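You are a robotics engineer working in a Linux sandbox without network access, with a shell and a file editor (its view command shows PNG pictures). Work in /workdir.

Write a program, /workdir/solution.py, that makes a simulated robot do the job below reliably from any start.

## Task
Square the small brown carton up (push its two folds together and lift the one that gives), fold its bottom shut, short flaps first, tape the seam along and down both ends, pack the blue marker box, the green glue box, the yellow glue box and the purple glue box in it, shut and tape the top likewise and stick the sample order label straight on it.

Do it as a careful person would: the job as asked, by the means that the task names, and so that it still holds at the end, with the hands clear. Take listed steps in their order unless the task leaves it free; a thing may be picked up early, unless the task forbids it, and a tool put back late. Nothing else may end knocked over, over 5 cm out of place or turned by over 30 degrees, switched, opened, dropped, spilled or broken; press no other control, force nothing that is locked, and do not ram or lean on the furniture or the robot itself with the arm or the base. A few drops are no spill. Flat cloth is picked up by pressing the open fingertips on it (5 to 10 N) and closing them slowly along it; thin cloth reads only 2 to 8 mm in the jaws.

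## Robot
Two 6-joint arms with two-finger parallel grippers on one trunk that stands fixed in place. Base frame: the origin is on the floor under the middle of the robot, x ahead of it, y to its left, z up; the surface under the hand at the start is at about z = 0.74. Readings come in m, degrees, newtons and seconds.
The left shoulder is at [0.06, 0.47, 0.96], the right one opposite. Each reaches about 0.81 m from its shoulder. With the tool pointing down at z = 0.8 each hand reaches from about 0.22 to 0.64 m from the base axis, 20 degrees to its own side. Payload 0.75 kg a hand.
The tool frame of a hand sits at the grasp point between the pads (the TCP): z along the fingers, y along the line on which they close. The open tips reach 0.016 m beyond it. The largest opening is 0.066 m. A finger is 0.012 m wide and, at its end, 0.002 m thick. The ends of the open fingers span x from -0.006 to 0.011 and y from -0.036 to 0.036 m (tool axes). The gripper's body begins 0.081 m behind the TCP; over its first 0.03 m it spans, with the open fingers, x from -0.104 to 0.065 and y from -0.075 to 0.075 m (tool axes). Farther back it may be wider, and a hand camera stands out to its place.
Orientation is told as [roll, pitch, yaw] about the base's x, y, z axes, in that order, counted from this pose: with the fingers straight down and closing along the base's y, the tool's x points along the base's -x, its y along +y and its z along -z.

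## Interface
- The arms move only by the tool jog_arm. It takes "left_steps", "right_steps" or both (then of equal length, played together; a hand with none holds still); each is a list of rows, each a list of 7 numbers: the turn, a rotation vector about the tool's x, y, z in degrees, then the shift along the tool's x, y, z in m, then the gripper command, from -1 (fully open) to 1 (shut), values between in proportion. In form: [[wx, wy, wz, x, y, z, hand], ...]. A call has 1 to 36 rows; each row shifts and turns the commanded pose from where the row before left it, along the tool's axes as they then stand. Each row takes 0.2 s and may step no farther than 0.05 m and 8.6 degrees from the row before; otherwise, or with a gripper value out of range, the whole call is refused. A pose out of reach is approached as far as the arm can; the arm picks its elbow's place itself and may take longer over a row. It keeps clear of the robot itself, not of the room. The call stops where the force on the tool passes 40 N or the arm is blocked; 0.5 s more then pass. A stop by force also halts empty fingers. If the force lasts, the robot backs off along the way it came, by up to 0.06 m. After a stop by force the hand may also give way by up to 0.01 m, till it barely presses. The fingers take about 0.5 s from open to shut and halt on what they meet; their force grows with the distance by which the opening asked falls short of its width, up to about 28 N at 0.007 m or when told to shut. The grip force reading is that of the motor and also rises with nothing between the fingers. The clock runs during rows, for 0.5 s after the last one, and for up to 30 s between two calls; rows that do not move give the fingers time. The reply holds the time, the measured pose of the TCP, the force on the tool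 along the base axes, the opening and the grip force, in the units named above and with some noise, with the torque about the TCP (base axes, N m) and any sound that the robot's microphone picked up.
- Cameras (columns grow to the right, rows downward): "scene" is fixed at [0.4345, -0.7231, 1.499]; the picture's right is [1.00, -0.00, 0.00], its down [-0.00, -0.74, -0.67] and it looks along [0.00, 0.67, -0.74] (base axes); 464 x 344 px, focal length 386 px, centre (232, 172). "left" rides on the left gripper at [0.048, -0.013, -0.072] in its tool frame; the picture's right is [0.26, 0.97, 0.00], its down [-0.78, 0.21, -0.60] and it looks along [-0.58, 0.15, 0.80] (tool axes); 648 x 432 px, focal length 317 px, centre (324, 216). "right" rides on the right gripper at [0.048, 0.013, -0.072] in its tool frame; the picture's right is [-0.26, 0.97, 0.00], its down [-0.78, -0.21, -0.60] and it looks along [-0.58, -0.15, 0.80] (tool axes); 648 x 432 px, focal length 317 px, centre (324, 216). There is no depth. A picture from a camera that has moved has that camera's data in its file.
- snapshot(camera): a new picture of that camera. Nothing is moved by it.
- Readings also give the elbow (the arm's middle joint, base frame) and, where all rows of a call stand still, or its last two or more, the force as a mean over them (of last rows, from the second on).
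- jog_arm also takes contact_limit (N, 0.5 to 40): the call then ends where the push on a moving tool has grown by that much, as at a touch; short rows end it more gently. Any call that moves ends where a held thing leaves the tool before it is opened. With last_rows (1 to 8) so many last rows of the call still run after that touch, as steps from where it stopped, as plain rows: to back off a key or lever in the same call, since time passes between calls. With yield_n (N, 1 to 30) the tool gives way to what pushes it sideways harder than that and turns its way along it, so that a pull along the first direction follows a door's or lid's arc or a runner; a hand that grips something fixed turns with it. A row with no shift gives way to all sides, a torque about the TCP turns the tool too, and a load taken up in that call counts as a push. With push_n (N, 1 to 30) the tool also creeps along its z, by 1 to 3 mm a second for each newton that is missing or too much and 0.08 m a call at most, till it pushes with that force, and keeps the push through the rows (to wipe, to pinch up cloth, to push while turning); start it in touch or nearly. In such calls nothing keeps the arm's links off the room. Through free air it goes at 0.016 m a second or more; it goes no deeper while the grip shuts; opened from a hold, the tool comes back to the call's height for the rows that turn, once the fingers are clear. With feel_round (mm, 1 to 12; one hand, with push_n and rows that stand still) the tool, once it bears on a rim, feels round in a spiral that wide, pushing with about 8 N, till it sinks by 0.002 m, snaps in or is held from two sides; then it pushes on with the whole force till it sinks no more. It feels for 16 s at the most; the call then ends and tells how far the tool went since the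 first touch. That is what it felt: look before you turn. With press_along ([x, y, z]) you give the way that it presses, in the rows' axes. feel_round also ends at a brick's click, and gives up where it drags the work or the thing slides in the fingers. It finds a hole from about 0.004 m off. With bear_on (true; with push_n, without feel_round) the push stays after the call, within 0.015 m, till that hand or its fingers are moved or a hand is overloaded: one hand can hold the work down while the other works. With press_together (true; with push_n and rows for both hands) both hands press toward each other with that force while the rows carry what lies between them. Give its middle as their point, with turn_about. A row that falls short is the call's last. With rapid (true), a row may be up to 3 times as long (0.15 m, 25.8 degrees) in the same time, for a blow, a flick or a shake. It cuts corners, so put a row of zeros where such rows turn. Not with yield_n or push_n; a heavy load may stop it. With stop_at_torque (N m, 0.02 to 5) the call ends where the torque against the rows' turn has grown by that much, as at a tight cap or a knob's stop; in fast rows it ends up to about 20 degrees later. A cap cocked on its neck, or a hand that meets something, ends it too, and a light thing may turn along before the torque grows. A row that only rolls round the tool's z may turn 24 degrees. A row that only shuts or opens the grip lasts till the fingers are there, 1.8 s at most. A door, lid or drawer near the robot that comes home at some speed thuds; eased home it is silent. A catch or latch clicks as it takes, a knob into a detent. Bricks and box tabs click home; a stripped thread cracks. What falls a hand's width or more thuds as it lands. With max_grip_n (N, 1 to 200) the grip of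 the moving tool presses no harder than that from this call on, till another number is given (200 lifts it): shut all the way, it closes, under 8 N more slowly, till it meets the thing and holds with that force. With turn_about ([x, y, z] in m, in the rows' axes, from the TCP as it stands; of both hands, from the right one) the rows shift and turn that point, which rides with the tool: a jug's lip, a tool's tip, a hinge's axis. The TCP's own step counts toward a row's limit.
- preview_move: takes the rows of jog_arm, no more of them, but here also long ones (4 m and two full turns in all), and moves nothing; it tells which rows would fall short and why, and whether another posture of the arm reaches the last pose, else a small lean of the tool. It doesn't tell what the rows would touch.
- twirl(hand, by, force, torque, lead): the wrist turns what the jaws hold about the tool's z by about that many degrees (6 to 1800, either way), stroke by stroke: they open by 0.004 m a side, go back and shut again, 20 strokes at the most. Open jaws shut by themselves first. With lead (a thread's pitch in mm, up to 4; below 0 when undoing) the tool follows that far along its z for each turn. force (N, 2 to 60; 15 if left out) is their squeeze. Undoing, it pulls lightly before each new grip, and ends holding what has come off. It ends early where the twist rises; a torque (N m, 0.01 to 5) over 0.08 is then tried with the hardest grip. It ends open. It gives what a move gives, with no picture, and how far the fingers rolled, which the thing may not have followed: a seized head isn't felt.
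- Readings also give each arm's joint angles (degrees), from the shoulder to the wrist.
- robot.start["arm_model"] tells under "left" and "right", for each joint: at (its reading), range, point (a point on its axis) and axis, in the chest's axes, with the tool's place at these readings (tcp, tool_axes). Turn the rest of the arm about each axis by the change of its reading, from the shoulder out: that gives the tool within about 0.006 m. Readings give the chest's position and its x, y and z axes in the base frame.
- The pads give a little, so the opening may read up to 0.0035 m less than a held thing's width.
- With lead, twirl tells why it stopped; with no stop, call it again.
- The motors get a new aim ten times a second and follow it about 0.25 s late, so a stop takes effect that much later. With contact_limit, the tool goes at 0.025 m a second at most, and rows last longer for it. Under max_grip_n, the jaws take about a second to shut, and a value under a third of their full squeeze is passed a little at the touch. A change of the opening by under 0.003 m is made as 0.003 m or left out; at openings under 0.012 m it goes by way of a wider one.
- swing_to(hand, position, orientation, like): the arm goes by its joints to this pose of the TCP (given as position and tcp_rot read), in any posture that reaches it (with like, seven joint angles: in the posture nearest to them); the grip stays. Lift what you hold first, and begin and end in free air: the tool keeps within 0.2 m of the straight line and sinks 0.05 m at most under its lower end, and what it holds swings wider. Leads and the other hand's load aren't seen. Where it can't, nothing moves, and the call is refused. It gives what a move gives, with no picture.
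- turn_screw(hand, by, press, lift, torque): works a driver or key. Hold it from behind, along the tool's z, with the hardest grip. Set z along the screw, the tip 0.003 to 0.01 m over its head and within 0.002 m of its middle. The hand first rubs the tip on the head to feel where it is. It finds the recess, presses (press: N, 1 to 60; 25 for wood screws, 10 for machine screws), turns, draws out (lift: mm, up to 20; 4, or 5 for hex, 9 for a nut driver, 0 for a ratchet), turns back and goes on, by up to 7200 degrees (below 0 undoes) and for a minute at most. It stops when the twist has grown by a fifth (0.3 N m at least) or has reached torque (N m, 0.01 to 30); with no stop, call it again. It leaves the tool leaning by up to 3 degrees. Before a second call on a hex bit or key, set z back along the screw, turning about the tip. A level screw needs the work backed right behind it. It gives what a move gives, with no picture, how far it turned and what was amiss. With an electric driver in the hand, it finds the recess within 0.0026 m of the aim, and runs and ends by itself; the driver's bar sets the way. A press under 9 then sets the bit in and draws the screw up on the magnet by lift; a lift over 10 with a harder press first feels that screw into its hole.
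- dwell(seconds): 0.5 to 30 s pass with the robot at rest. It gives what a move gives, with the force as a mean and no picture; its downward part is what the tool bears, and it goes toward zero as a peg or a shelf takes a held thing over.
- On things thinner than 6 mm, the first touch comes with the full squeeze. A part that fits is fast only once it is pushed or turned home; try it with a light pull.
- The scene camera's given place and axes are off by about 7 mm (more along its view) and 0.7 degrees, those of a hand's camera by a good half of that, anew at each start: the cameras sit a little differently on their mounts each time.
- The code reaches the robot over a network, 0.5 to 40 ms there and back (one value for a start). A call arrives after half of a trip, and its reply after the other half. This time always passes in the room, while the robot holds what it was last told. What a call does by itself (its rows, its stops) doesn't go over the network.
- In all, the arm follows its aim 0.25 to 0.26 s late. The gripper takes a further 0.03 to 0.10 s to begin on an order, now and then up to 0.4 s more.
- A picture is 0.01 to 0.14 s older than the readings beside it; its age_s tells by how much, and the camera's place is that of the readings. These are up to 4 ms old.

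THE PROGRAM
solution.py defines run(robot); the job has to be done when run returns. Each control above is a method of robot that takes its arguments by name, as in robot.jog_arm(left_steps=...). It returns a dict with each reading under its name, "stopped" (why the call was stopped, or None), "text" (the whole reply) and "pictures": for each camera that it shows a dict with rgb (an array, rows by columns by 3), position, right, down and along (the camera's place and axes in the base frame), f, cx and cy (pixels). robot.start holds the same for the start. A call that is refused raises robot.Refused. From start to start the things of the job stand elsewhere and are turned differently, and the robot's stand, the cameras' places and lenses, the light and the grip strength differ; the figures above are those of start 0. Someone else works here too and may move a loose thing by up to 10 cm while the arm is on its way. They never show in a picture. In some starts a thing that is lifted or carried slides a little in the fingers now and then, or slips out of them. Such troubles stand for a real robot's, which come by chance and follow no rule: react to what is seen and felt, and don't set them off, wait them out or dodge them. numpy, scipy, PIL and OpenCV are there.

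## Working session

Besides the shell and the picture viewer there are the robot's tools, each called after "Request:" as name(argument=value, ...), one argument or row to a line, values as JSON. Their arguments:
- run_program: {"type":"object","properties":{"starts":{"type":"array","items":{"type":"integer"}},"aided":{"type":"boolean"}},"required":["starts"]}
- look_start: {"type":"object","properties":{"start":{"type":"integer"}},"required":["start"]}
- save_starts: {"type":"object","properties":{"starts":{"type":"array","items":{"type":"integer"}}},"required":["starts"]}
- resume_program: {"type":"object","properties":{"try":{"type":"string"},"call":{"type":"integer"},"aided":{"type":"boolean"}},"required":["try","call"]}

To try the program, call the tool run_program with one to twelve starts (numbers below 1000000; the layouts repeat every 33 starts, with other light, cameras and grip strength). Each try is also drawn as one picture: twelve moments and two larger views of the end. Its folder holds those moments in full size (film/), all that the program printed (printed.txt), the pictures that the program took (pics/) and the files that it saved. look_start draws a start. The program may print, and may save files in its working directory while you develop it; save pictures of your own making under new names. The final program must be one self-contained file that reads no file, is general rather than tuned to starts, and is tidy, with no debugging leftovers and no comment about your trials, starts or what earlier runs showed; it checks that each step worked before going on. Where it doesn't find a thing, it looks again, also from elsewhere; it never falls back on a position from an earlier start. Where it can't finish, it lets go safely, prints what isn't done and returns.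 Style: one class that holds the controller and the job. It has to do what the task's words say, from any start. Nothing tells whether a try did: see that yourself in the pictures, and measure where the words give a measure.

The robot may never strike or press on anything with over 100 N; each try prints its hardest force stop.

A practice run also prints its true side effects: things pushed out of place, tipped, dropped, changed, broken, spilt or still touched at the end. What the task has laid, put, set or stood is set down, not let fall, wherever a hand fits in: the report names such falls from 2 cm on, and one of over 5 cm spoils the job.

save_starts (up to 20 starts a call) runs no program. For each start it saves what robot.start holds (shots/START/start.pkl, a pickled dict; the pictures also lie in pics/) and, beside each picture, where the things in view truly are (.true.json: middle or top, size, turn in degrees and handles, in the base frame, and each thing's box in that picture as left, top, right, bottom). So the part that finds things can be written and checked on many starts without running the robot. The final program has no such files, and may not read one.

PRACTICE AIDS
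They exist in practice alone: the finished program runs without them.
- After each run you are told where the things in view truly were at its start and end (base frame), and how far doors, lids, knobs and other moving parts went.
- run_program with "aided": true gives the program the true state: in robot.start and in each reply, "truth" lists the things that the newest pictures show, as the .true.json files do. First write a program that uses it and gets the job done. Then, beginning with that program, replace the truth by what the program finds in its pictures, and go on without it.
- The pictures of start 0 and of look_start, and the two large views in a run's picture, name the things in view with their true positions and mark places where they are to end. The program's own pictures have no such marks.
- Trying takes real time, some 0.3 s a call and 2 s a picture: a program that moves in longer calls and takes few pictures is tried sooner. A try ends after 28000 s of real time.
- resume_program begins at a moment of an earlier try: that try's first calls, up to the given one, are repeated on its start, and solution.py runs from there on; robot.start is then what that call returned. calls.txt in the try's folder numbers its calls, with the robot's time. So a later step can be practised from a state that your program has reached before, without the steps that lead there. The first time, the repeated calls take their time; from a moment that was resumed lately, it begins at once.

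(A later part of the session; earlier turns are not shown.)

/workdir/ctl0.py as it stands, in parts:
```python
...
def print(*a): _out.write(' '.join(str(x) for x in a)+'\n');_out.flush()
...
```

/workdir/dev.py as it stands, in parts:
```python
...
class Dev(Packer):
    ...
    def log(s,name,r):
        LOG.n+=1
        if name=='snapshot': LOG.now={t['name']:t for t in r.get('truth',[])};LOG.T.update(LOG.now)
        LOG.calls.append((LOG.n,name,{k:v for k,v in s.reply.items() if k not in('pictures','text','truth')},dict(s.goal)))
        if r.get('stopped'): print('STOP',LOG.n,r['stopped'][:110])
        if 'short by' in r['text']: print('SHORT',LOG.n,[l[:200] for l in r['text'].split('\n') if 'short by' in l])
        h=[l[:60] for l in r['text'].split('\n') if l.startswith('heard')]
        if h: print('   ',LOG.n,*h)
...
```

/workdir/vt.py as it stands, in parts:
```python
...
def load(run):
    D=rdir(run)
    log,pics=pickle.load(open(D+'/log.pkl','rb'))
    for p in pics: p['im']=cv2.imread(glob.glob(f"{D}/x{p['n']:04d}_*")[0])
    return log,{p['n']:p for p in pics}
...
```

```bash
cd /workdir; cat src/40_boxes.py
```

```text
    # ---- The boxes

    def pick(self, name, turn, tilt, roll=0., back=0.):
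        """Take a box across its width, with the tool tilted along it. The box turns and rolls to fit the jaws."""
        def at(z):
            box = flat_pose(*self.place[name][:2], self.place[name][2] + turn, TABLE + z + max(0, .025 + .033 * sin(abs(roll)) - size[2]))
            return {LEFT: box @ pose((0, back * sin(wrap(turn, 180)), size[2] / 2), rx(roll)) @ pose(-size[2] / 2 * Z) @ grasp}

        size, self.gap[LEFT] = BOXES[name], OPEN
        grasp = pose((-back, 0, size[2] - .004), pointing(X, tilt))
        self.park(RIGHT)
        self.reach(at(.1))
        self.confirm(name, LEFT)
        self.move(at(.045))
        self.settle(LEFT)
        self.confirm(name, LEFT)
        self.probe(at(0))
        self.grip({LEFT: 0}, force=15)
        self.expect(abs(self.opening(LEFT) - size[1]) < .006, f'the {name} box is not in the fingers')
        box = inverse(grasp)
        self.held[LEFT] = SimpleNamespace(name=name, pose=box, points=beads(cuboid(box, size, (size[2] / 2 + .004) * Z)),
                                          width=size[1], mass=.08, tip=TIP * Z)
        del self.world[name]
        self.move(at(.07))
        self.inspect(LEFT, [LEFT], .004)

    def fetch(self, name):
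        """Take a box in the way that suits its place in the carton."""
        self.perform(partial(self.pick, name), [(turn, PACKING[name][3], roll) for roll in (0, -10, 10) for turn in (0, 180)],
                     [LEFT], [name])

    def fetchable(self, *names, wary=0):
        def trial(name):
            self.wary = wary
            self.fetch(name)

        return all(self.feasible(trial, name) for name in names)

    def put(self, figures, others, wary):
        """Set the box in the hand down on the table, so that it and these others can be fetched."""
        box = self.held[LEFT]
        low = flat_pose(*figures, TABLE + .001) @ inverse(box.pose)
        self.reach({LEFT: shifted(low, .07 * Z)})
        self.move({LEFT: low}, speed=.08)
        self.grip({LEFT: OPEN})
        self.held[LEFT] = None
        self.note(box.name, figures)
        self.shift({LEFT: .08 * Z})
        self.require(lambda: self.fetchable(box.name, *others, wary=wary), 'a box could not be taken up again')

    def tow(self, name, turn, tilt, *step):
        """Drag a box under two fingertips to where it can be taken."""
        def at(figures, z):
            touch = tips(sin(tilt) * np.array([0, .018, .006]), pointing(Y, tilt))
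            return {LEFT: flat_pose(*figures, TABLE + BOXES[name][2] + z) @ pose(R=rz(turn)) @ touch}

        way, self.gap[LEFT] = np.linspace(self.place[name], self.place[name] + step, 5), OPEN
        self.reach(at(way[0], .08))
        self.confirm(name, LEFT)
        self.move(at(way[0], .02))
        self.move(at(way[0], .002), speed=.03)
        self.press({LEFT: -5 * Z})
        self.move(*(at(figures, .002) for figures in way[1:]), speed=.03, turn=15)
        self.move(at(way[-1], .08), pushes={LEFT: 0 * Z})
        for figures in way[1:]:
            self.note(name, figures)
            self.require(lambda: self.nearness(name, ['table']) > .006, 'the box would touch something')
        self.require(lambda: distance(self.world[name][0], [self.table]).max() < .01, 'the box would come too near the edge')
        self.require(lambda: self.fetchable(name), 'the box could not be taken up')
        self.watch(name, [LEFT])

    def put_aside(self, name):
        """Carry a box out of the zones. If it can only be taken awkwardly, rather drag it a little."""
        def free(figures):
            points = beads(resting_shape(name, figures)[name][0], .02)
            return (distance(points, self.zones).min() > .01 and distance(points, self.solids([name, 'table'])).min() > .022
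                    and distance(points, [self.table]).max() == 0)

        def carry_off(*grasp):
            if grasp:
                self.pick(name, *grasp)
            self.perform(self.put, [(spot, handy, 1) for spot in spots] + [(spot, [], 0) for spot in spots], [LEFT])

        spots = sorted(product(np.arange(.22, .68, .02), np.arange(.16, .66, .02), (-90, -45, 0, 45, 90, 180)),
                       key=lambda f: np.hypot(f[0] - .3, f[1] - .55) + (f[2] % 90) / 1000)
        spots = list(filter(free, spots))
        handy = [other for other in BOXES if other != name and other in self.world and self.fetchable(other, wary=1)]
        grasps = product((0, 180, -15, 15, 165, 195, -25, 25, 155, 205), (10, -15, 25, -30, 35, 45), (0, -12, 12), (0, .025))
        drags = product((0, 180), (0, 9, 30, 45), np.arange(-2, 3) * .035, np.arange(-2, 3) * .035, (0, -30, 30))
        ways = [(2 * abs(wrap(g[0], 180)) + abs(g[1]) + 2 * abs(g[2]) + 500 * g[3], partial(carry_off, *g)) for g in grasps]
        ways += [(55 + d[1] / 3 + 50 * norm(np.array(d[2:]) * (1, 1, .001)), partial(self.tow, name, *d)) for d in drags if any(d[2:])]
        if self.held[LEFT]:
            return carry_off()
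        return self.perform(lambda _, way: way(), sorted(ways, key=lambda way: way[0]), [LEFT], [name])

    def make_room(self):
        """Clear the boxes out of the carton's way, and bring it to where it can be squared up."""
        def workable(figures, wary=0):
            self.wary, self.world = wary, {name: solids for name, solids in self.world.items() if name not in BOXES}
            if np.any(figures != self.place['carton'][:3]):
                self.drag(figures)
            self.upend()

        self.free_hands()
        here = self.place['carton'][:3]
        places = [here, *np.array(list(product(np.arange(.33, .5, .02), np.arange(-.13, .18, .02), (-90, -100, -80, -72, -64))))]
        places.sort(key=lambda f: norm((f - (.43, -.05, -90)) * [1, 1, .003]) - .04 * (f is here))
        goal = next((f for wary in (1, .4, 0) for f in places if self.feasible(workable, f, wary)), None)
        self.expect(goal is not None, 'there is no room to square the carton up')
        zones = [cuboid(flat_pose(*f), (.42, .285, .1)) for f in np.linspace(here, goal, 5)]
        zones += [cuboid(flat_pose(*goal), (.24, .15, .1), -.28 * X), cuboid(flat_pose(*goal), (.32, .5, .1), (-.085, -.1, 0)),
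                  cuboid(flat_pose(*FILLING), (.14, .3, .1), .14 * Y), *disc(flat_pose(*FILLING), .175, .1, (0, 0, 0))]
        self.zones = zones
        for name in sorted(BOXES, key=lambda name: -self.place[name][1]) * 2:
            if distance(beads(self.world[name][0], .02), zones).min() < .002:
                self.put_aside(name)
        for k in range(4):
            here = self.place['carton'][:3]
            if norm((here - goal) * [1, 1, .003]) < .02 and self.feasible(workable, here):
                return
            self.drag(goal + bool(k) * np.clip(goal - here, [-.005, -.005, -1], [.005, .005, 1]))
        raise Trouble('the carton does not slide into place')

    def pack(self, name):
        """Set a box into its place in the carton. If it lands on another one, take it out again and clear its place."""
        def lower(lean, turn):
            def at(z, y=0., more=0):
                box = floor @ pose((0, y, z), ry(-lean - more) @ rx(roll)) @ pose(-height * Z, rz(yaw + turn))
                return {LEFT: box @ inverse(held.pose)}

            held, height = self.held[LEFT], BOXES[name][2] - .004
            floor = flat_pose(*self.place['carton'][:3], TABLE + .005 + height + .023 * sin(roll)) @ pose(middle)
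            off, up = -.03 if roll else .025, TABLE - floor[2, 3]
            self.reach(at(up + .26, off, 12))
            self.inspect(LEFT, [LEFT], .004)
            self.confirm('carton')
            way = [at(up + .26, off, 12), at(up + .19, off, 6), at(up + .13, off / 2)]
            self.move(*way[1:], at(min(.05, up + .12)), speed=.1)
            self.settle(LEFT)
            self.move(at(0), speed=.03)
            if not earlier or (self.tool(LEFT) - self.target(LEFT))[2, 3] < .011 + .002 * self.failures['landing']:
                self.grip({LEFT: held.width + spare})
                self.held[LEFT] = None
                self.move(at(.012, -wider / 2), speed=.04, gaps={LEFT: held.width + spare + wider})
            self.move(at(min(.04, up + .12), -wider / 2), *way[::-1])

        middle, yaw, roll, _, spare = PACKING[name]
        wider, earlier = spare * bool(roll), {'purple': ['yellow'], 'green': ['yellow', 'purple']}.get(name, [])
        if name in self.world:
            if not self.fetchable(name):
                self.put_aside(name)
            self.fetch(name)
        if self.held[LEFT]:
            leans = sorted((0, 3, 6, 9), key=lambda lean: abs(lean - 120 * middle[0]))
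            self.perform(lower, product(leans, (0, 180) if roll else (0,)), [LEFT], ['carton'])
        if self.held[LEFT]:
            self.failures['landing'] += 1
            self.put_aside(name)
            for other in earlier:
                self.arrange(*MARKS[other][0])
            raise Trouble(f'the {name} box lands on another one')
        for marks in MARKS[name]:
            self.arrange(*marks)
        del self.place[name]

    def shove(self, middle, edge, lean, turn):
        """Push the box that lies lengthwise against its wall, to leave room for those that lie crosswise."""
        def at(y, z, roll):
            R = ry(-lean) @ rx(roll) @ pointing(X, 0) @ rz(turn)
            return {LEFT: flat_pose(*self.place['carton'][:3]) @ tips(np.array([middle, y, z]), R)}

        start, self.gap[LEFT] = min(.005, edge - .012), 0
        self.reach(at(start, .24, 3))
        self.move(at(start, .06, 3))
        self.move(at(start, .02, 3), speed=.06)
        self.move(at(.034, .02, 12), speed=.03)
        self.move(at(.015, .03, 6), at(.005, .24, 3))

    def nudge(self, name, start, end, lean, turn):
        """Push a box along the carton, from one place of its middle to another. The fingers' taper meets its upper edge."""
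        def at(x, up=0.):
            point = np.array([x, .042 - max(0, up - .04) / 6 if roll else -.008, z + up])
            R = rx(roll) @ pointing(side * X, lean - (side < 0) * 100 * max(0, up - .04)) @ rz(turn)
            return {LEFT: flat_pose(*self.place['carton'][:3]) @ tips(point, R)}

        middle, _, roll, *_ = PACKING[name]
        side, z = np.sign(start - end), middle[2] + BOXES[name][2] - .005
        behind = side * (BOXES[name][0 if roll else 1] / 2 + .006 + .012 * sin(lean + 17) / cos(lean + 17))
        start, end = np.clip(start + behind + side * .012, -.1, .1), end + behind
        self.gap[LEFT] = .008 if roll else .056
        self.reach(at(.3 * start, .24 - z))
        self.move(at(.5 * start, .13 - z), at(start, .04), speed=.08)
        for x in start, end:
            self.move(at(x), speed=.03)
            self.require(lambda: self.clearance(LEFT, self.goal[LEFT]) > -.003, 'the hand would touch the carton')
            self.expect(self.tool(LEFT)[2, 3] < self.target(LEFT)[2, 3] + .009, 'the fingers do not get behind the box')
        self.move(at(end + side * .012, .03), at(.5 * start, .13 - z), at(.3 * start, .24 - z))

    def look_inside(self, name):
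        """How far along the carton the middle of a packed box lies, going by its far edge, and how far across it the box begins."""
        if self.rehearsal:
            return PACKING[name][0][0], PACKING[name][0][1] - BOXES[name][1] / 2
        self.gap[LEFT] = OPEN
        self.travel({LEFT: self.vantage(LEFT, self.rim()[:3, 3], np.array([-.02, .03, .33]))})
        view, top = self.picture(LEFT), TABLE + .007 + PACKING[name][0][2] + BOXES[name][2]
        self.doubtful.add('carton')
        self.expect(self.recognise('carton', [view], 0, .55), 'the carton is not where it was')
        along, across, _ = patch(view, flat_pose(*self.place['carton'][:3], top), name).T
        if len(along) < 300:
            self.note(name, self.place['carton'][:3])
            raise Trouble(f'the {name} box is not in the carton')
        return np.percentile(along, 98) - BOXES[name][0 if PACKING[name][2] else 1] / 2, np.percentile(across, 2)

    def arrange(self, name, low, high):
        """Nudge a packed box till its middle lies between two marks. Then shove the one that lies lengthwise against its wall."""
        shoved = False
        for _ in range(1 if self.rehearsal else 5):
            (middle, edge), slack = self.look_inside(name), .002 * (self.failures['arrange', name] // 3)
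            if not low - slack <= middle <= high + slack:
                self.perform(partial(self.nudge, name, middle, (low + high) / 2),
                             [(lean, turn) for turn in (180, 0) for lean in (12, 20, 28, 6, 34)], [LEFT], ['carton'])
                shoved = False
            elif PACKING[name][1] == 0 and not (shoved and edge > .025 - slack):
                self.perform(partial(self.shove, middle, edge), product((0, 3, 6, 9), (0, 180)), [LEFT], ['carton'])
                shoved = True
            else:
                return
            self.failures['arrange', name] += 1
        self.expect(False, f'the {name} box does not get into its place')
```

```bash
cd /workdir; python3 - <<'E'
import sys,pickle,lib,cv2
from lib import *
np.set_printoptions(precision=3,suppress=True,linewidth=220)
L=pickle.load(open('runs/157_start629/log.pkl','rb'))
ims=[]
for v in L['views']:
    if v['n'] in (312,328,329,333,337) or (v['n']==325):
        im=cv2.imdecode(v['rgb'],1)[...,::-1];ims.append(cv2.resize(im,(648,432)))
        print(v['n'],v['hand'],[t for k,t in v['truth'].items() if 'purple' in k])
for n,name,r,g in L['calls']:
    if 309<=n<=316: print(n,name,r['time'],r['left_position'],g[LEFT].round())
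while len(ims)%2: ims.append(ims[0]*0)
cv2.imwrite('v/a.png',np.vstack([np.hstack(ims[i:i+2]) for i in range(0,len(ims),2)]))
S=pickle.loads(L['states'][11][1]);print(S['place']['purple'],S['table'].max(0),S['table'].min(0))
E
```

```text
312 left [{'name': 'purple glue box', 'centre': [0.293, 0.564, 0.823], 'size': [0.11, 0.053, 0.028], 'yaw': -180.0, 'tilt': 0, 'foot_top_z': [0.809, 0.837]}]
325 scene [{'name': 'purple glue box', 'centre': [0.393, 0.519, 0.782], 'size': [0.11, 0.053, 0.028], 'yaw': 120.0, 'tilt': 33, 'foot_top_z': [0.74, 0.824]}]
328 left [{'name': 'purple glue box', 'centre': [0.393, 0.519, 0.782], 'size': [0.11, 0.053, 0.028], 'yaw': 120.0, 'tilt': 33, 'foot_top_z': [0.74, 0.824]}]
329 right [{'name': 'purple glue box', 'centre': [0.393, 0.519, 0.782], 'size': [0.11, 0.053, 0.028], 'yaw': 120.0, 'tilt': 33, 'foot_top_z': [0.74, 0.824]}]
333 right [{'name': 'purple glue box', 'centre': [0.393, 0.519, 0.782], 'size': [0.11, 0.053, 0.028], 'yaw': 120.0, 'tilt': 33, 'foot_top_z': [0.74, 0.824]}]
337 right [{'name': 'purple glue box', 'centre': [0.393, 0.519, 0.782], 'size': [0.11, 0.053, 0.028], 'yaw': 120.0, 'tilt': 33, 'foot_top_z': [0.74, 0.824]}]
309 jog_arm 572.4 [0.2999, 0.5668, 0.7654] [-15.  24. 126. -11.  52. 172.]
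310 jog_arm 574.7 [0.3012, 0.5676, 0.7652] [-15.  24. 126. -11.  52. 172.]
311 jog_arm 576.0 [0.2984, 0.5672, 0.8348] [-15.  13. 124. -10.  65. 170.]
312 snapshot 576.0 [0.2984, 0.5672, 0.8348] [-15.  13. 124. -10.  65. 170.]
313 jog_arm 580.4 [0.423, 0.4964, 0.8694] [ -0.  16. 108.  -8.  64. 114.]
314 jog_arm 582.4 [0.4227, 0.4963, 0.8696] [ -0.  16. 108.  -8.  64. 114.]
315 jog_arm 584.1 [0.4228, 0.4963, 0.8698] [ -0.  16. 108.  -8.  64. 114.]
316 jog_arm 585.4 [0.4229, 0.4963, 0.8698] [ -0.  16. 108.  -8.  64. 114.]
[0.3  0.56 0.  ] [0.8  0.61 1.  ] [ 0.125 -0.64   0.   ]
```

View /workdir/v/a.png

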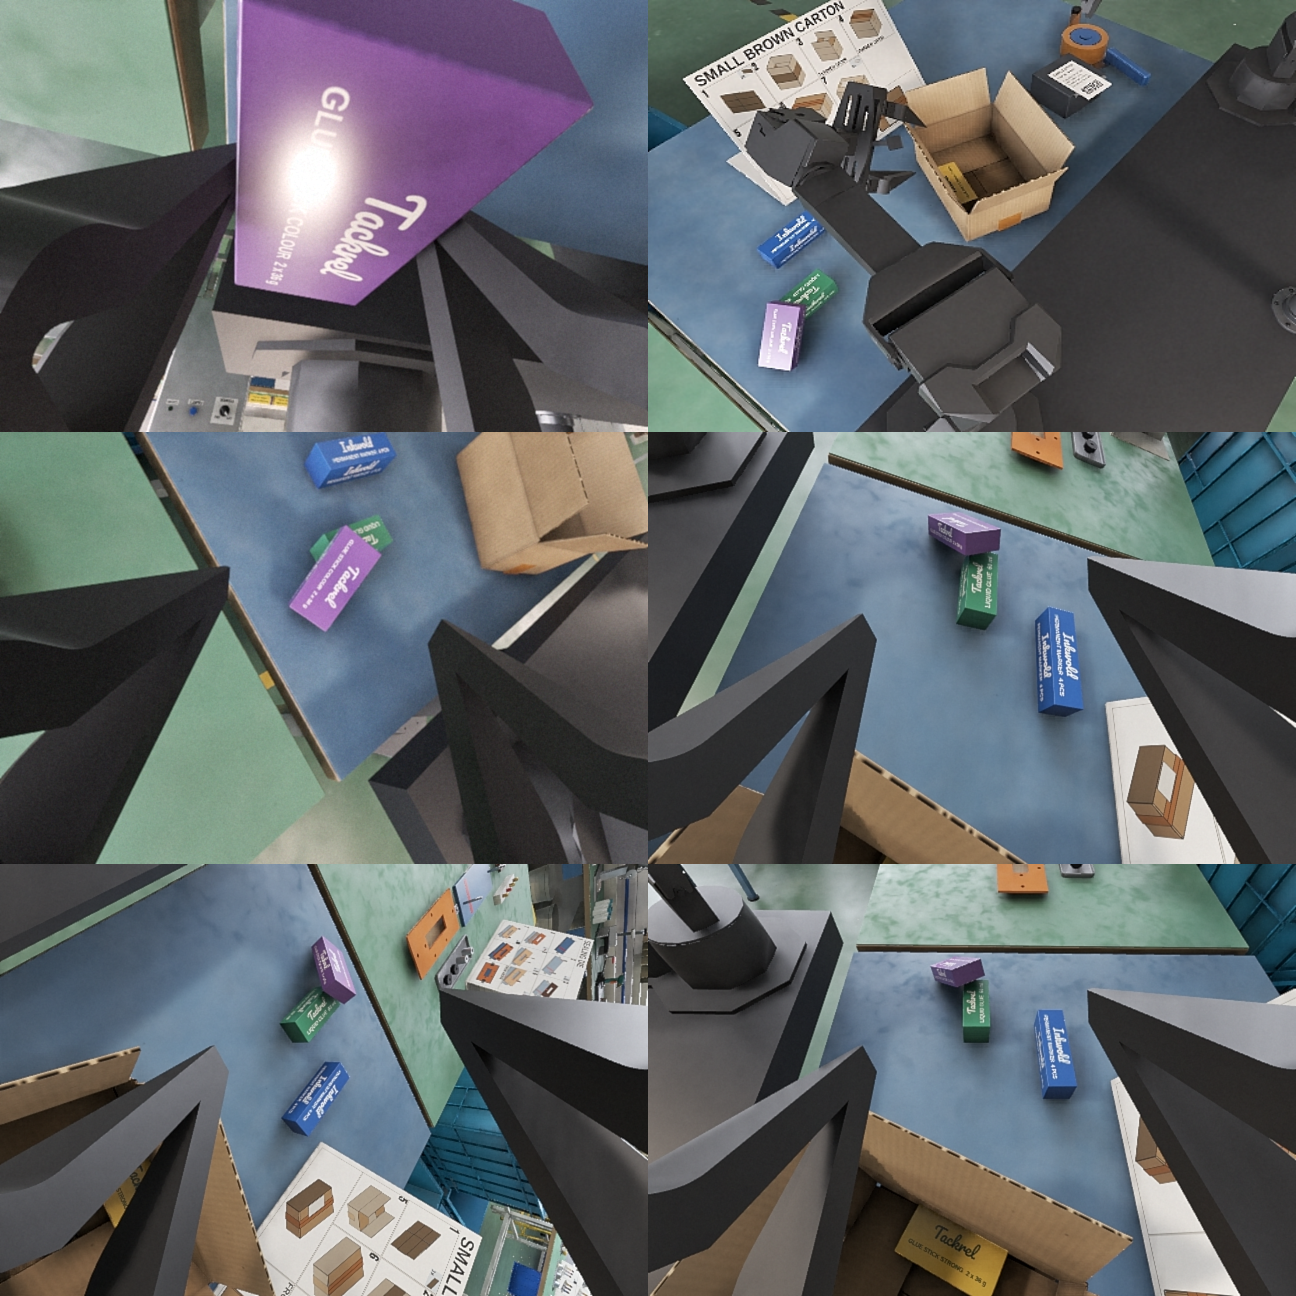

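```bash
cd /workdir; cat src/06_solid.py src/08_vision.py; grep -n "resting\|BOXES" src/*.py | grep -v "^src/40\|^src/06" | cut -c1-190
```

```text
# ---- Solids


def cuboid(T, size, centre=(0, 0, 0)):
    return carry(T, CUBE * size + centre)


def block(low, high):
    return np.where(CUBE < 0, low, high)


def beads(corners, spacing=.03):
    """Points that fill a cuboid."""
    edges = corners[[4, 2, 1]] - corners[0]
    return corners[0] + np.array(list(product(*(np.linspace(0, 1, int(n) + 2) for n in norm(edges) / spacing)))) @ edges


def distance(points, cuboids):
    """From each point to the nearest of the cuboids."""
    cuboids = np.asarray(cuboids)
    edges = cuboids[:, [4, 2, 1]] - cuboids[:, :1]
    axes, middles = unit(edges), cuboids.mean(1)[:, None]
    out = np.abs(points @ axes.reshape(-1, 3).T - np.sum(axes * middles, -1).ravel()) - norm(edges).ravel() / 2
    return norm(np.maximum(out, 0).reshape(*points.shape[:-1], -1, 3)).min(-1)


def spheres(arm, q, gap=OPEN, held=np.zeros((0, 3))):
    """Centres and radii of spheres that fill what the hand holds, the hand and, as the last eight, the arm."""
    T, _, origins = chain(arm, q)
    shoulder, elbow, wrist = (origins[..., k, None, :] for k in (1, 2, 3))
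    share = np.array([[.0], [.25], [.5], [.72]])
    own = np.vstack([held, HAND_SPHERES[:, :3] + HAND_SPHERES[:, 4:] * gap / 2 * Y])
    return (np.concatenate([carry(T, own), shoulder + share * (elbow - shoulder), elbow + share * (wrist - elbow)], -2),
            np.r_[np.zeros(len(held)), HAND_SPHERES[:, 3], [.045] * 4, [.035] * 4])


def between(a, b):
    """The least distance between two sets of spheres."""
    squares = norm(a[0])[..., None] ** 2 + norm(b[0])[..., None, :] ** 2 - 2 * a[0] @ b[0].swapaxes(-1, -2)
    return (np.sqrt(np.abs(squares)) - a[1][:, None] - b[1]).min((-1, -2))


def disc(T, radius, thickness, centre):
    return [cuboid(T @ pose(centre, rz(a)), (2 * radius, 2 * radius * np.tan(np.pi / 16), thickness))
            for a in np.arange(0, 180, 22.5)]


# ---- The shapes of the things: for each colour, the corners of some cuboids. Their figures begin with x, y and yaw.


def resting(name, figures):
    return flat_pose(*figures, {'gun': TABLE + .029, 'label': FEEDER_TOP}.get(name, TABLE))


def posed_shape(name, T):
    if name == 'gun':
        leader = [cuboid(T @ pose((.109, -.012, 0), rz(-60)), (.1, .002, .048)), cuboid(T, (.02, .02, .048), ROLLER)]
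        return {'orange': disc(T, .0545, .048, (.039, .0075, 0)) + leader,
                'blue': [cuboid(T, (.118, .024, .03), (-.094, -.017, 0))] + disc(T, .037, .001, (.039, .0075, .025))}
    if name == 'label':
        return {'white': [cuboid(T, LABEL)]}
    return {name: [cuboid(T, BOXES[name], BOXES[name][2] / 2 * Z)]}


def resting_shape(name, figures):
    return posed_shape(name, resting(name, figures))


def gun_grasp(slant, turn=0.):
    return pose([-.055, -.017, -.003], rz(turn) @ pointing(-X, -slant))


def label_grasp(turn, dip, yaw, x=0., z=0.):
    return pose((x, 0, z), ry(dip) @ rz(yaw)) @ tips(np.zeros(3), frame(X, -turn * Y))


def gun_solids(T):
    return [cuboid(T, (.13, .024, .03), (-.088, -.017, 0)), cuboid(T, (.104, .104, .058), (.039, .0075, 0)),
            cuboid(T @ pose((.117, -.035, 0), rz(-15)), (.074, .04, .058))]


def leaflet_solids(points):
    """The leaflet leans back by 35 degrees behind the work. It is placed by the points that were seen on it."""
    x, y, z = points[(np.abs(points - (.8, 0, .91)) < (.25, .6, .08)).all(1)].T
    if len(x) < 20:
        return [block([.62, -.4, 0], [2, .4, 1.02])]
    foot = x - (z - TABLE) * sin(35) / cos(35)
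    line = least_squares(lambda c: c[0] + c[1] * y - foot, [np.median(foot), 0], loss='cauchy', f_scale=.005)
    middle = np.percentile(y[np.abs(line.fun) <= np.median(np.abs(line.fun))], [1, 99]).mean()
    return [cuboid(flat_pose(line.x @ [1, middle], middle, -atan(line.x[1], 1)) @ pose(R=ry(35)), (.03, .5, .34), (.01, 0, .17))]


def carton_pose(stance, figures):
    """The middle of the carton's tube, with x along its length and z toward the end that is to be shut."""
    x, y, yaw, shear = figures[:4]
    if stance in ('flat', 'lying'):
        return flat_pose(x, y, yaw, TABLE + BOARD + WIDTH / 2 * sin(shear) + .003 * cos(shear) ** 2) @ pose(R=rx(90))
    return flat_pose(x, y, yaw, TABLE + HEIGHT / 2 + (LONG_FLAP if stance == 'upended' else BOARD / 2))


def carton_shape(stance, figures):
    """After the angle between its walls come those of the flaps at -y, +x, +y and -x, counted inward."""
    T, side = carton_pose(stance, figures), WIDTH * rz(figures[3]) @ X
    corners, parts = [a * LENGTH * X + b * side for a, b in ((-.5, -.5), (.5, -.5), (.5, .5), (-.5, .5))], []
    for k, angle in enumerate(figures[4:]):
        a, b = corners[k], corners[(k + 1) % 4]
        wall = T @ pose((a + b) / 2, frame(Z, b - a))
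        flap, hinge = (SHORT_FLAP, HEIGHT / 2 - BOARD) if k % 2 else (LONG_FLAP, HEIGHT / 2)
        below = 0 if stance == 'upright' else flap + hinge - HEIGHT / 2
        parts += [cuboid(wall, (norm(b - a) + BOARD, BOARD, HEIGHT + below), (0, -BOARD / 2, -below / 2)),
                  cuboid(wall @ pose((0, -BOARD / 2, hinge), rx(-angle)), (norm(b - a) - BOARD, BOARD, flap), flap / 2 * Z)]
    return {'brown': parts + [cuboid(T, (LENGTH, WIDTH, BOARD), -HEIGHT / 2 * Z)] * (stance == 'upright')}


# ---- Finding shapes in pictures


def white_balance(views):
    """A camera's colour cast, going by the brightest of the pale pixels that are not burnt out, and by its own grey fingers."""
    pixels = np.vstack([view.rgb[::2, ::2].reshape(-1, 3) for view in views]).astype(float)
    pale = pixels[(pixels.max(1) < 230) & (pixels.min(1) > .72 * pixels.max(1))]
    pale = pale[np.argsort(-pale.min(1))[:len(pixels) // 50]]
    white = np.median(pale / pale.mean(1, keepdims=True), axis=0) if len(pale) > 100 else np.ones(3)
    grey = np.vstack([view.rgb[cv2.erode(finger_mask(view), np.ones((31, 31))) > 0] for view in views])
    if len(grey):
        grey = grey[grey.max(1) < 130].mean(0)
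        white = white ** .35 * (grey / grey.mean()) ** .55
    return white


def finger_mask(view):
    mask = np.zeros(view.rgb.shape[:2], np.uint8)
    for corners in view.fingers:
        cv2.fillConvexPoly(mask, cv2.convexHull(np.int32(corners)), 1)
    return mask


def odds(view, colour):
    """A map that is 1 where the picture has the colour, -1 where it has another and 0 where it is grey or hidden."""
    def over(value, least, width):
        return np.clip((value - least) / width + .5, 0, 1)

    if colour not in view.odds:
        rgb = cv2.GaussianBlur((view.rgb / 255 / view.white).astype(np.float32), (0, 0), .6)
        if colour == 'brown':  # In bright light its red burns out first, and is told from its green and blue.
            red, green, blue = cv2.split(rgb)
            rgb[..., 0] = np.maximum(red, (2 * green - blue) * (view.rgb[..., 0] > 245) * (blue > .7 * green))
        hue, saturation, value = cv2.split(cv2.cvtColor(rgb, cv2.COLOR_RGB2HSV))
        saturation = saturation * value / (value + .03)
        if colour == 'white':
            view.odds[colour] = 2 * over(-saturation, -.14, .06) * over(value, .55, .2) - 1
        else:
            low, high, least = COLOURS[colour]
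            if colour == 'yellow':
                low = low - 30 * np.maximum(0, saturation - .4)  # Its shaded sides look ochre, but stronger than card.
            saturation = saturation * (1 + over(value, .79, .16))
            has = over(hue, low, 5) * over(-hue, -high, 5) * over(saturation, least, .1)
            if colour == 'blue':
                depth = saturation * (hue - 180) / 60
                table = np.median(np.append(depth[(hue > 190) & (hue < high) & (saturation > .1)], .13))
                has = has * over(depth, np.clip(table, .08, .17) + .08, .06)
            known = np.maximum(over(saturation, .14, .06), over(value, .65, .1) * (colour == 'brown'))
            view.odds[colour] = has - (1 - has) * known
        view.odds[colour][finger_mask(view) > 0] = 0
    return view.odds[colour]


def project(view, points):
    """Column, row and depth."""
    p = carry(inverse(view.pose), points)
    depth = np.maximum(p[..., 2:], .015)
    return np.concatenate([p[..., :2] / depth * view.f + view.centre, depth], -1)


def sample(image, pixels):
    return cv2.remap(image, pixels[..., :2].astype(np.float32), None, cv2.INTER_LINEAR)


def finger_outlines(view, tool, gap):
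    """Pixels between which the camera's own fingers hide the room."""
    tip, root = (project(view, carry(tool, block((-.8 * x, gap / 2, z), (x, gap / 2 + y, z)) * [[[1, 1, 1]], [[1, -1, 1]]]))[..., :2]
                 for x, y, z in ((.009, .003, .018), (.024, .022, -.04)))
    return np.hstack([tip, tip + 4 * (root - tip)])


def level(z):
    return np.dstack([GRID, np.full(GRID.shape[:2], z)])


def overhead(views, colour, z):
    """The odds of a colour on a level plane, as the views that look down on it have them."""
    points, total, weight = level(z), 0., .3
    for view in views:
        seen = sample(odds(view, colour), project(view, points)) * np.clip(unit(view.pose[:3, 3] - points)[..., 2], 0, 1) ** 3
        total, weight = total + seen, weight + np.abs(seen)
    return total / weight


def search(views, shape, figures, allowed, count):
    """Some likely figures, with different yaws, of a shape that may be anywhere on the allowed part of the grid."""
    def score(yaw):
        total = 0
        for colour, parts in shape(np.r_[0, 0, yaw, figures[3:]]).items():
            size = int(np.abs(np.array(parts)[..., :2]).max() / CELL) + 5
            inside = np.zeros((2 * size + 1,) * 2, np.uint8)
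            for corners in [np.vstack(parts)] if colour == 'brown' else parts:
                cv2.fillConvexPoly(inside, cv2.convexHull(np.int32(corners[:, 1::-1] / CELL + size + .5)), 1)
            rim = cv2.dilate(inside, np.ones((7, 7))) - inside
            total = total + cv2.filter2D(maps[colour], -1, inside / inside.sum() - rim / rim.sum())
        return np.where(allowed, total, -9)

    maps = {colour: overhead(views, colour, np.mean(parts, axis=(0, 1))[2]) for colour, parts in shape(figures).items()}
    yaws = figures[2] + np.arange(-90, 90, 10)
    scores = np.array([score(yaw) for yaw in yaws])
    for _ in range(count):
        k, i, j = np.unravel_index(scores.argmax(), scores.shape)
        scores[np.abs(yaws - yaws[k]) < 25] = -9
        yield np.r_[GRID[i, j], yaws[k], figures[3:]]


def outline(pixels, size):
    """Points on the outline of projected cuboids, as weights on their corners, and its outward normals there."""
    flat, mask, pieces = pixels.reshape(-1, 3)[:, :2], np.zeros(size, np.uint8), []
    for k, corners in enumerate(np.clip(pixels[..., :2], -3e4, 3e4)):
        a = cv2.convexHull(corners.astype(np.float32), returnPoints=False).ravel()
        cv2.fillConvexPoly(mask, np.int32(corners[a] * 16), 255, shift=4)
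        pieces.append(np.c_[a, np.roll(a, -1)] + 8 * k)
    a, b = np.vstack(pieces).T
    counts = np.minimum(norm(flat[b] - flat[a]) / 5 + .7, 200).astype(int)
    share = (np.arange(counts.sum()) - np.repeat(np.cumsum(counts) - counts, counts) + .5) / np.repeat(counts, counts)
    a, b = np.repeat(a, counts), np.repeat(b, counts)
    weights = np.eye(len(flat))[a] * (1 - share[:, None]) + np.eye(len(flat))[b] * share[:, None]
    points, normals = weights @ flat, unit(flat[b] - flat[a])[:, ::-1] * [1, -1]
    keep = ((points > 3) & (points < np.array(size[::-1]) - 4)).all(1)
    keep[keep] = mask[tuple(np.int32(points[keep] + 2 * normals[keep] + .5).T[::-1])] == 0
    return weights[keep], normals[keep]


def fit(views, shape, figures, spread, reach=.03):
    """Figures under which a shape's outline lies on the edges of its colours, the share of it that does, and how much."""
    prior, figures, steps = figures, np.array(figures, float), np.arange(-13, 14)
    for reach in np.r_[np.geomspace(reach, .005, 7), .005, .005]:
        shapes = [shape(figures + e) for e in np.vstack([0 * figures, np.diag(spread) / 100])]
        H, g = np.eye(len(figures)), (prior - figures) / spread
        right = wrong = 0
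        for view, colour in product(views, shapes[0]):
            pixels = project(view, np.array([s[colour] for s in shapes]))
            weights, normals = outline(pixels[0], view.rgb.shape[:2])
            if not len(weights):
                continue
            pixels = weights @ pixels.reshape(len(shapes), -1, 3)
            points, scale = pixels[0, :, :2], 1 / (weights @ (view.f / project(view, np.vstack(shapes[0][colour]))[:, 2]))
            pitch = np.maximum(1, reach / scale / 10)
            profile = sample(odds(view, colour), points[:, None] + (pitch[:, None] * steps)[..., None] * normals[:, None])
            windows = np.lib.stride_tricks.sliding_window_view(profile, 7, axis=1)
            inner, outer = windows[..., :3].mean(-1), -windows[..., 4:].mean(-1)
            best = np.arange(len(points)), (np.minimum(np.minimum(inner, outer), .8) - .02 * np.abs(steps[3:-3])).argmax(1)
            miss = (steps[3:-3][best[1]] + windows[best][:, 2:5].sum(1) / 2) * pitch * scale
            edge, noise = np.minimum(inner, outer)[best] > .4, .0007 + scale
            weight = edge / (noise ** 2 + reach ** 2 / 16 + miss ** 2) / 6
            J = np.sum((pixels[1:, :, :2] - points) * normals, -1) * scale * 100
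            H, g = H + J * weight @ J.T, g + J @ (weight * miss)
            on = edge & (np.abs(miss) < .001 + 1.5 * noise)
            right, wrong = right + on.sum(), wrong + np.sum(~on & ((inner[:, 8] < -.5) | (outer[:, 12] < -.5)))
        figures = figures + np.linalg.solve(H, g) * spread
    return SimpleNamespace(figures=figures, share=right / (right + wrong + 1), count=right, wrong=wrong,
                           doubt=np.sqrt(np.diag(np.linalg.inv(H))) * spread)


def levelling(views, things):
    """The small motion of the whole picture of the room that puts things, given as shape and figures, on the table."""
    def raised(shape, f):
        return {colour: np.array(parts) + f[3] * Z for colour, parts in shape(f[:3]).items()}

    fits = [fit(views, partial(raised, shape), np.r_[figures, 0], np.array([.05, .05, 20, .01]), .015) for shape, figures in things]
    x, y, _, z = np.array([f.figures for f in fits]).T
    doubt = np.array([.0008 + f.doubt[3] for f in fits])
    height, along, across = np.linalg.lstsq(np.vstack([np.c_[np.ones(len(x)), x - .45, y] / doubt[:, None], np.diag([0, 200, 100])]),
                                            np.r_[z / doubt, 0, 0, 0], rcond=None)[0]
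    return turned(pose(-height * Z), np.degrees([-across, along, 0]), np.array([.45, 0, TABLE]))


def correction(view, shapes):
    """The small motion of a camera that brings known shapes into their places in its picture."""
    def moved(f):
        T = view.pose @ inverse(screw(f)) @ inverse(view.pose)
        return {colour: carry(T, parts) for shape in shapes for colour, parts in shape.items()}

    return screw(fit([view], moved, np.zeros(6), np.array([.007, .007, .012, .7, .7, .7]), .025).figures)


def patch(view, plane, colour):
    """The points, 2 mm apart, of the largest patch of a colour on a level plane inside the carton, in the plane's axes."""
    points = np.mgrid[-.118:.119:.002, -.086:.087:.002, 0:1].T[0]
    rgb = np.log(sample(cv2.GaussianBlur(view.rgb, (0, 0), 1), project(view, carry(plane, points))) + 8.)
    tint = rgb[..., ::2] - rgb[..., 1:2]
    nearest = norm(tint[..., None, :] - np.median(tint, axis=(0, 1)) - list(TINTS.values())).argmin(-1)
    seen = cv2.morphologyEx(cv2.medianBlur(np.uint8(nearest == list(TINTS).index(colour)), 3), cv2.MORPH_CLOSE, np.ones((7, 7)))
    count, labels = cv2.connectedComponents(seen)
    return max((points[labels == k] for k in range(1, count)), key=len, default=np.zeros((0, 3)))


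def table_top(views):
    """A block over that part of the table which holds the things."""
    seen = overhead(views, 'table', TABLE) > .2
    x, y = GRID[:, 0, 0], GRID[0, :, 1]
    near = x[np.argmax(seen[:, np.abs(y + .02) < .57].mean(1) > .2)]
    across = y[seen[(x > near) & (x < .7)].mean(0) > .25]
    return block([near, across.min(initial=-.5), 0], [.8, across.max(initial=.4), 1])
src/00_head.py:53:BOXES = {'yellow': (.11, .053, .028), 'purple': (.11, .053, .028), 'green': (.102, .042, .042), 'blue': (.14, .04, .04)}
src/30_see.py:5:        return partial(carton_shape, stance or self.stance) if name == 'carton' else partial(resting_shape, name)
src/30_see.py:14:            self.world[name] = gun_solids(resting(name, figures))
src/30_see.py:155:        for name in 'carton', 'gun', 'label', *BOXES:
src/30_see.py:157:        motion = levelling(views, [(self.shape(name), self.place[name]) for name in ('gun', *BOXES)])
src/60_tape.py:8:                return {RIGHT: shifted(resting('gun', self.place['gun']) @ gun_grasp(slant, turn), z * Z)}
src/60_tape.py:55:            low = shifted(resting('gun', figures) @ gun_grasp(slant), max(0, grasp[2, 3] - .003) * Z)
src/80_job.py:16:                **{f'pack the {name} box': partial(filling, partial(self.pack, name)) for name in BOXES},
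```

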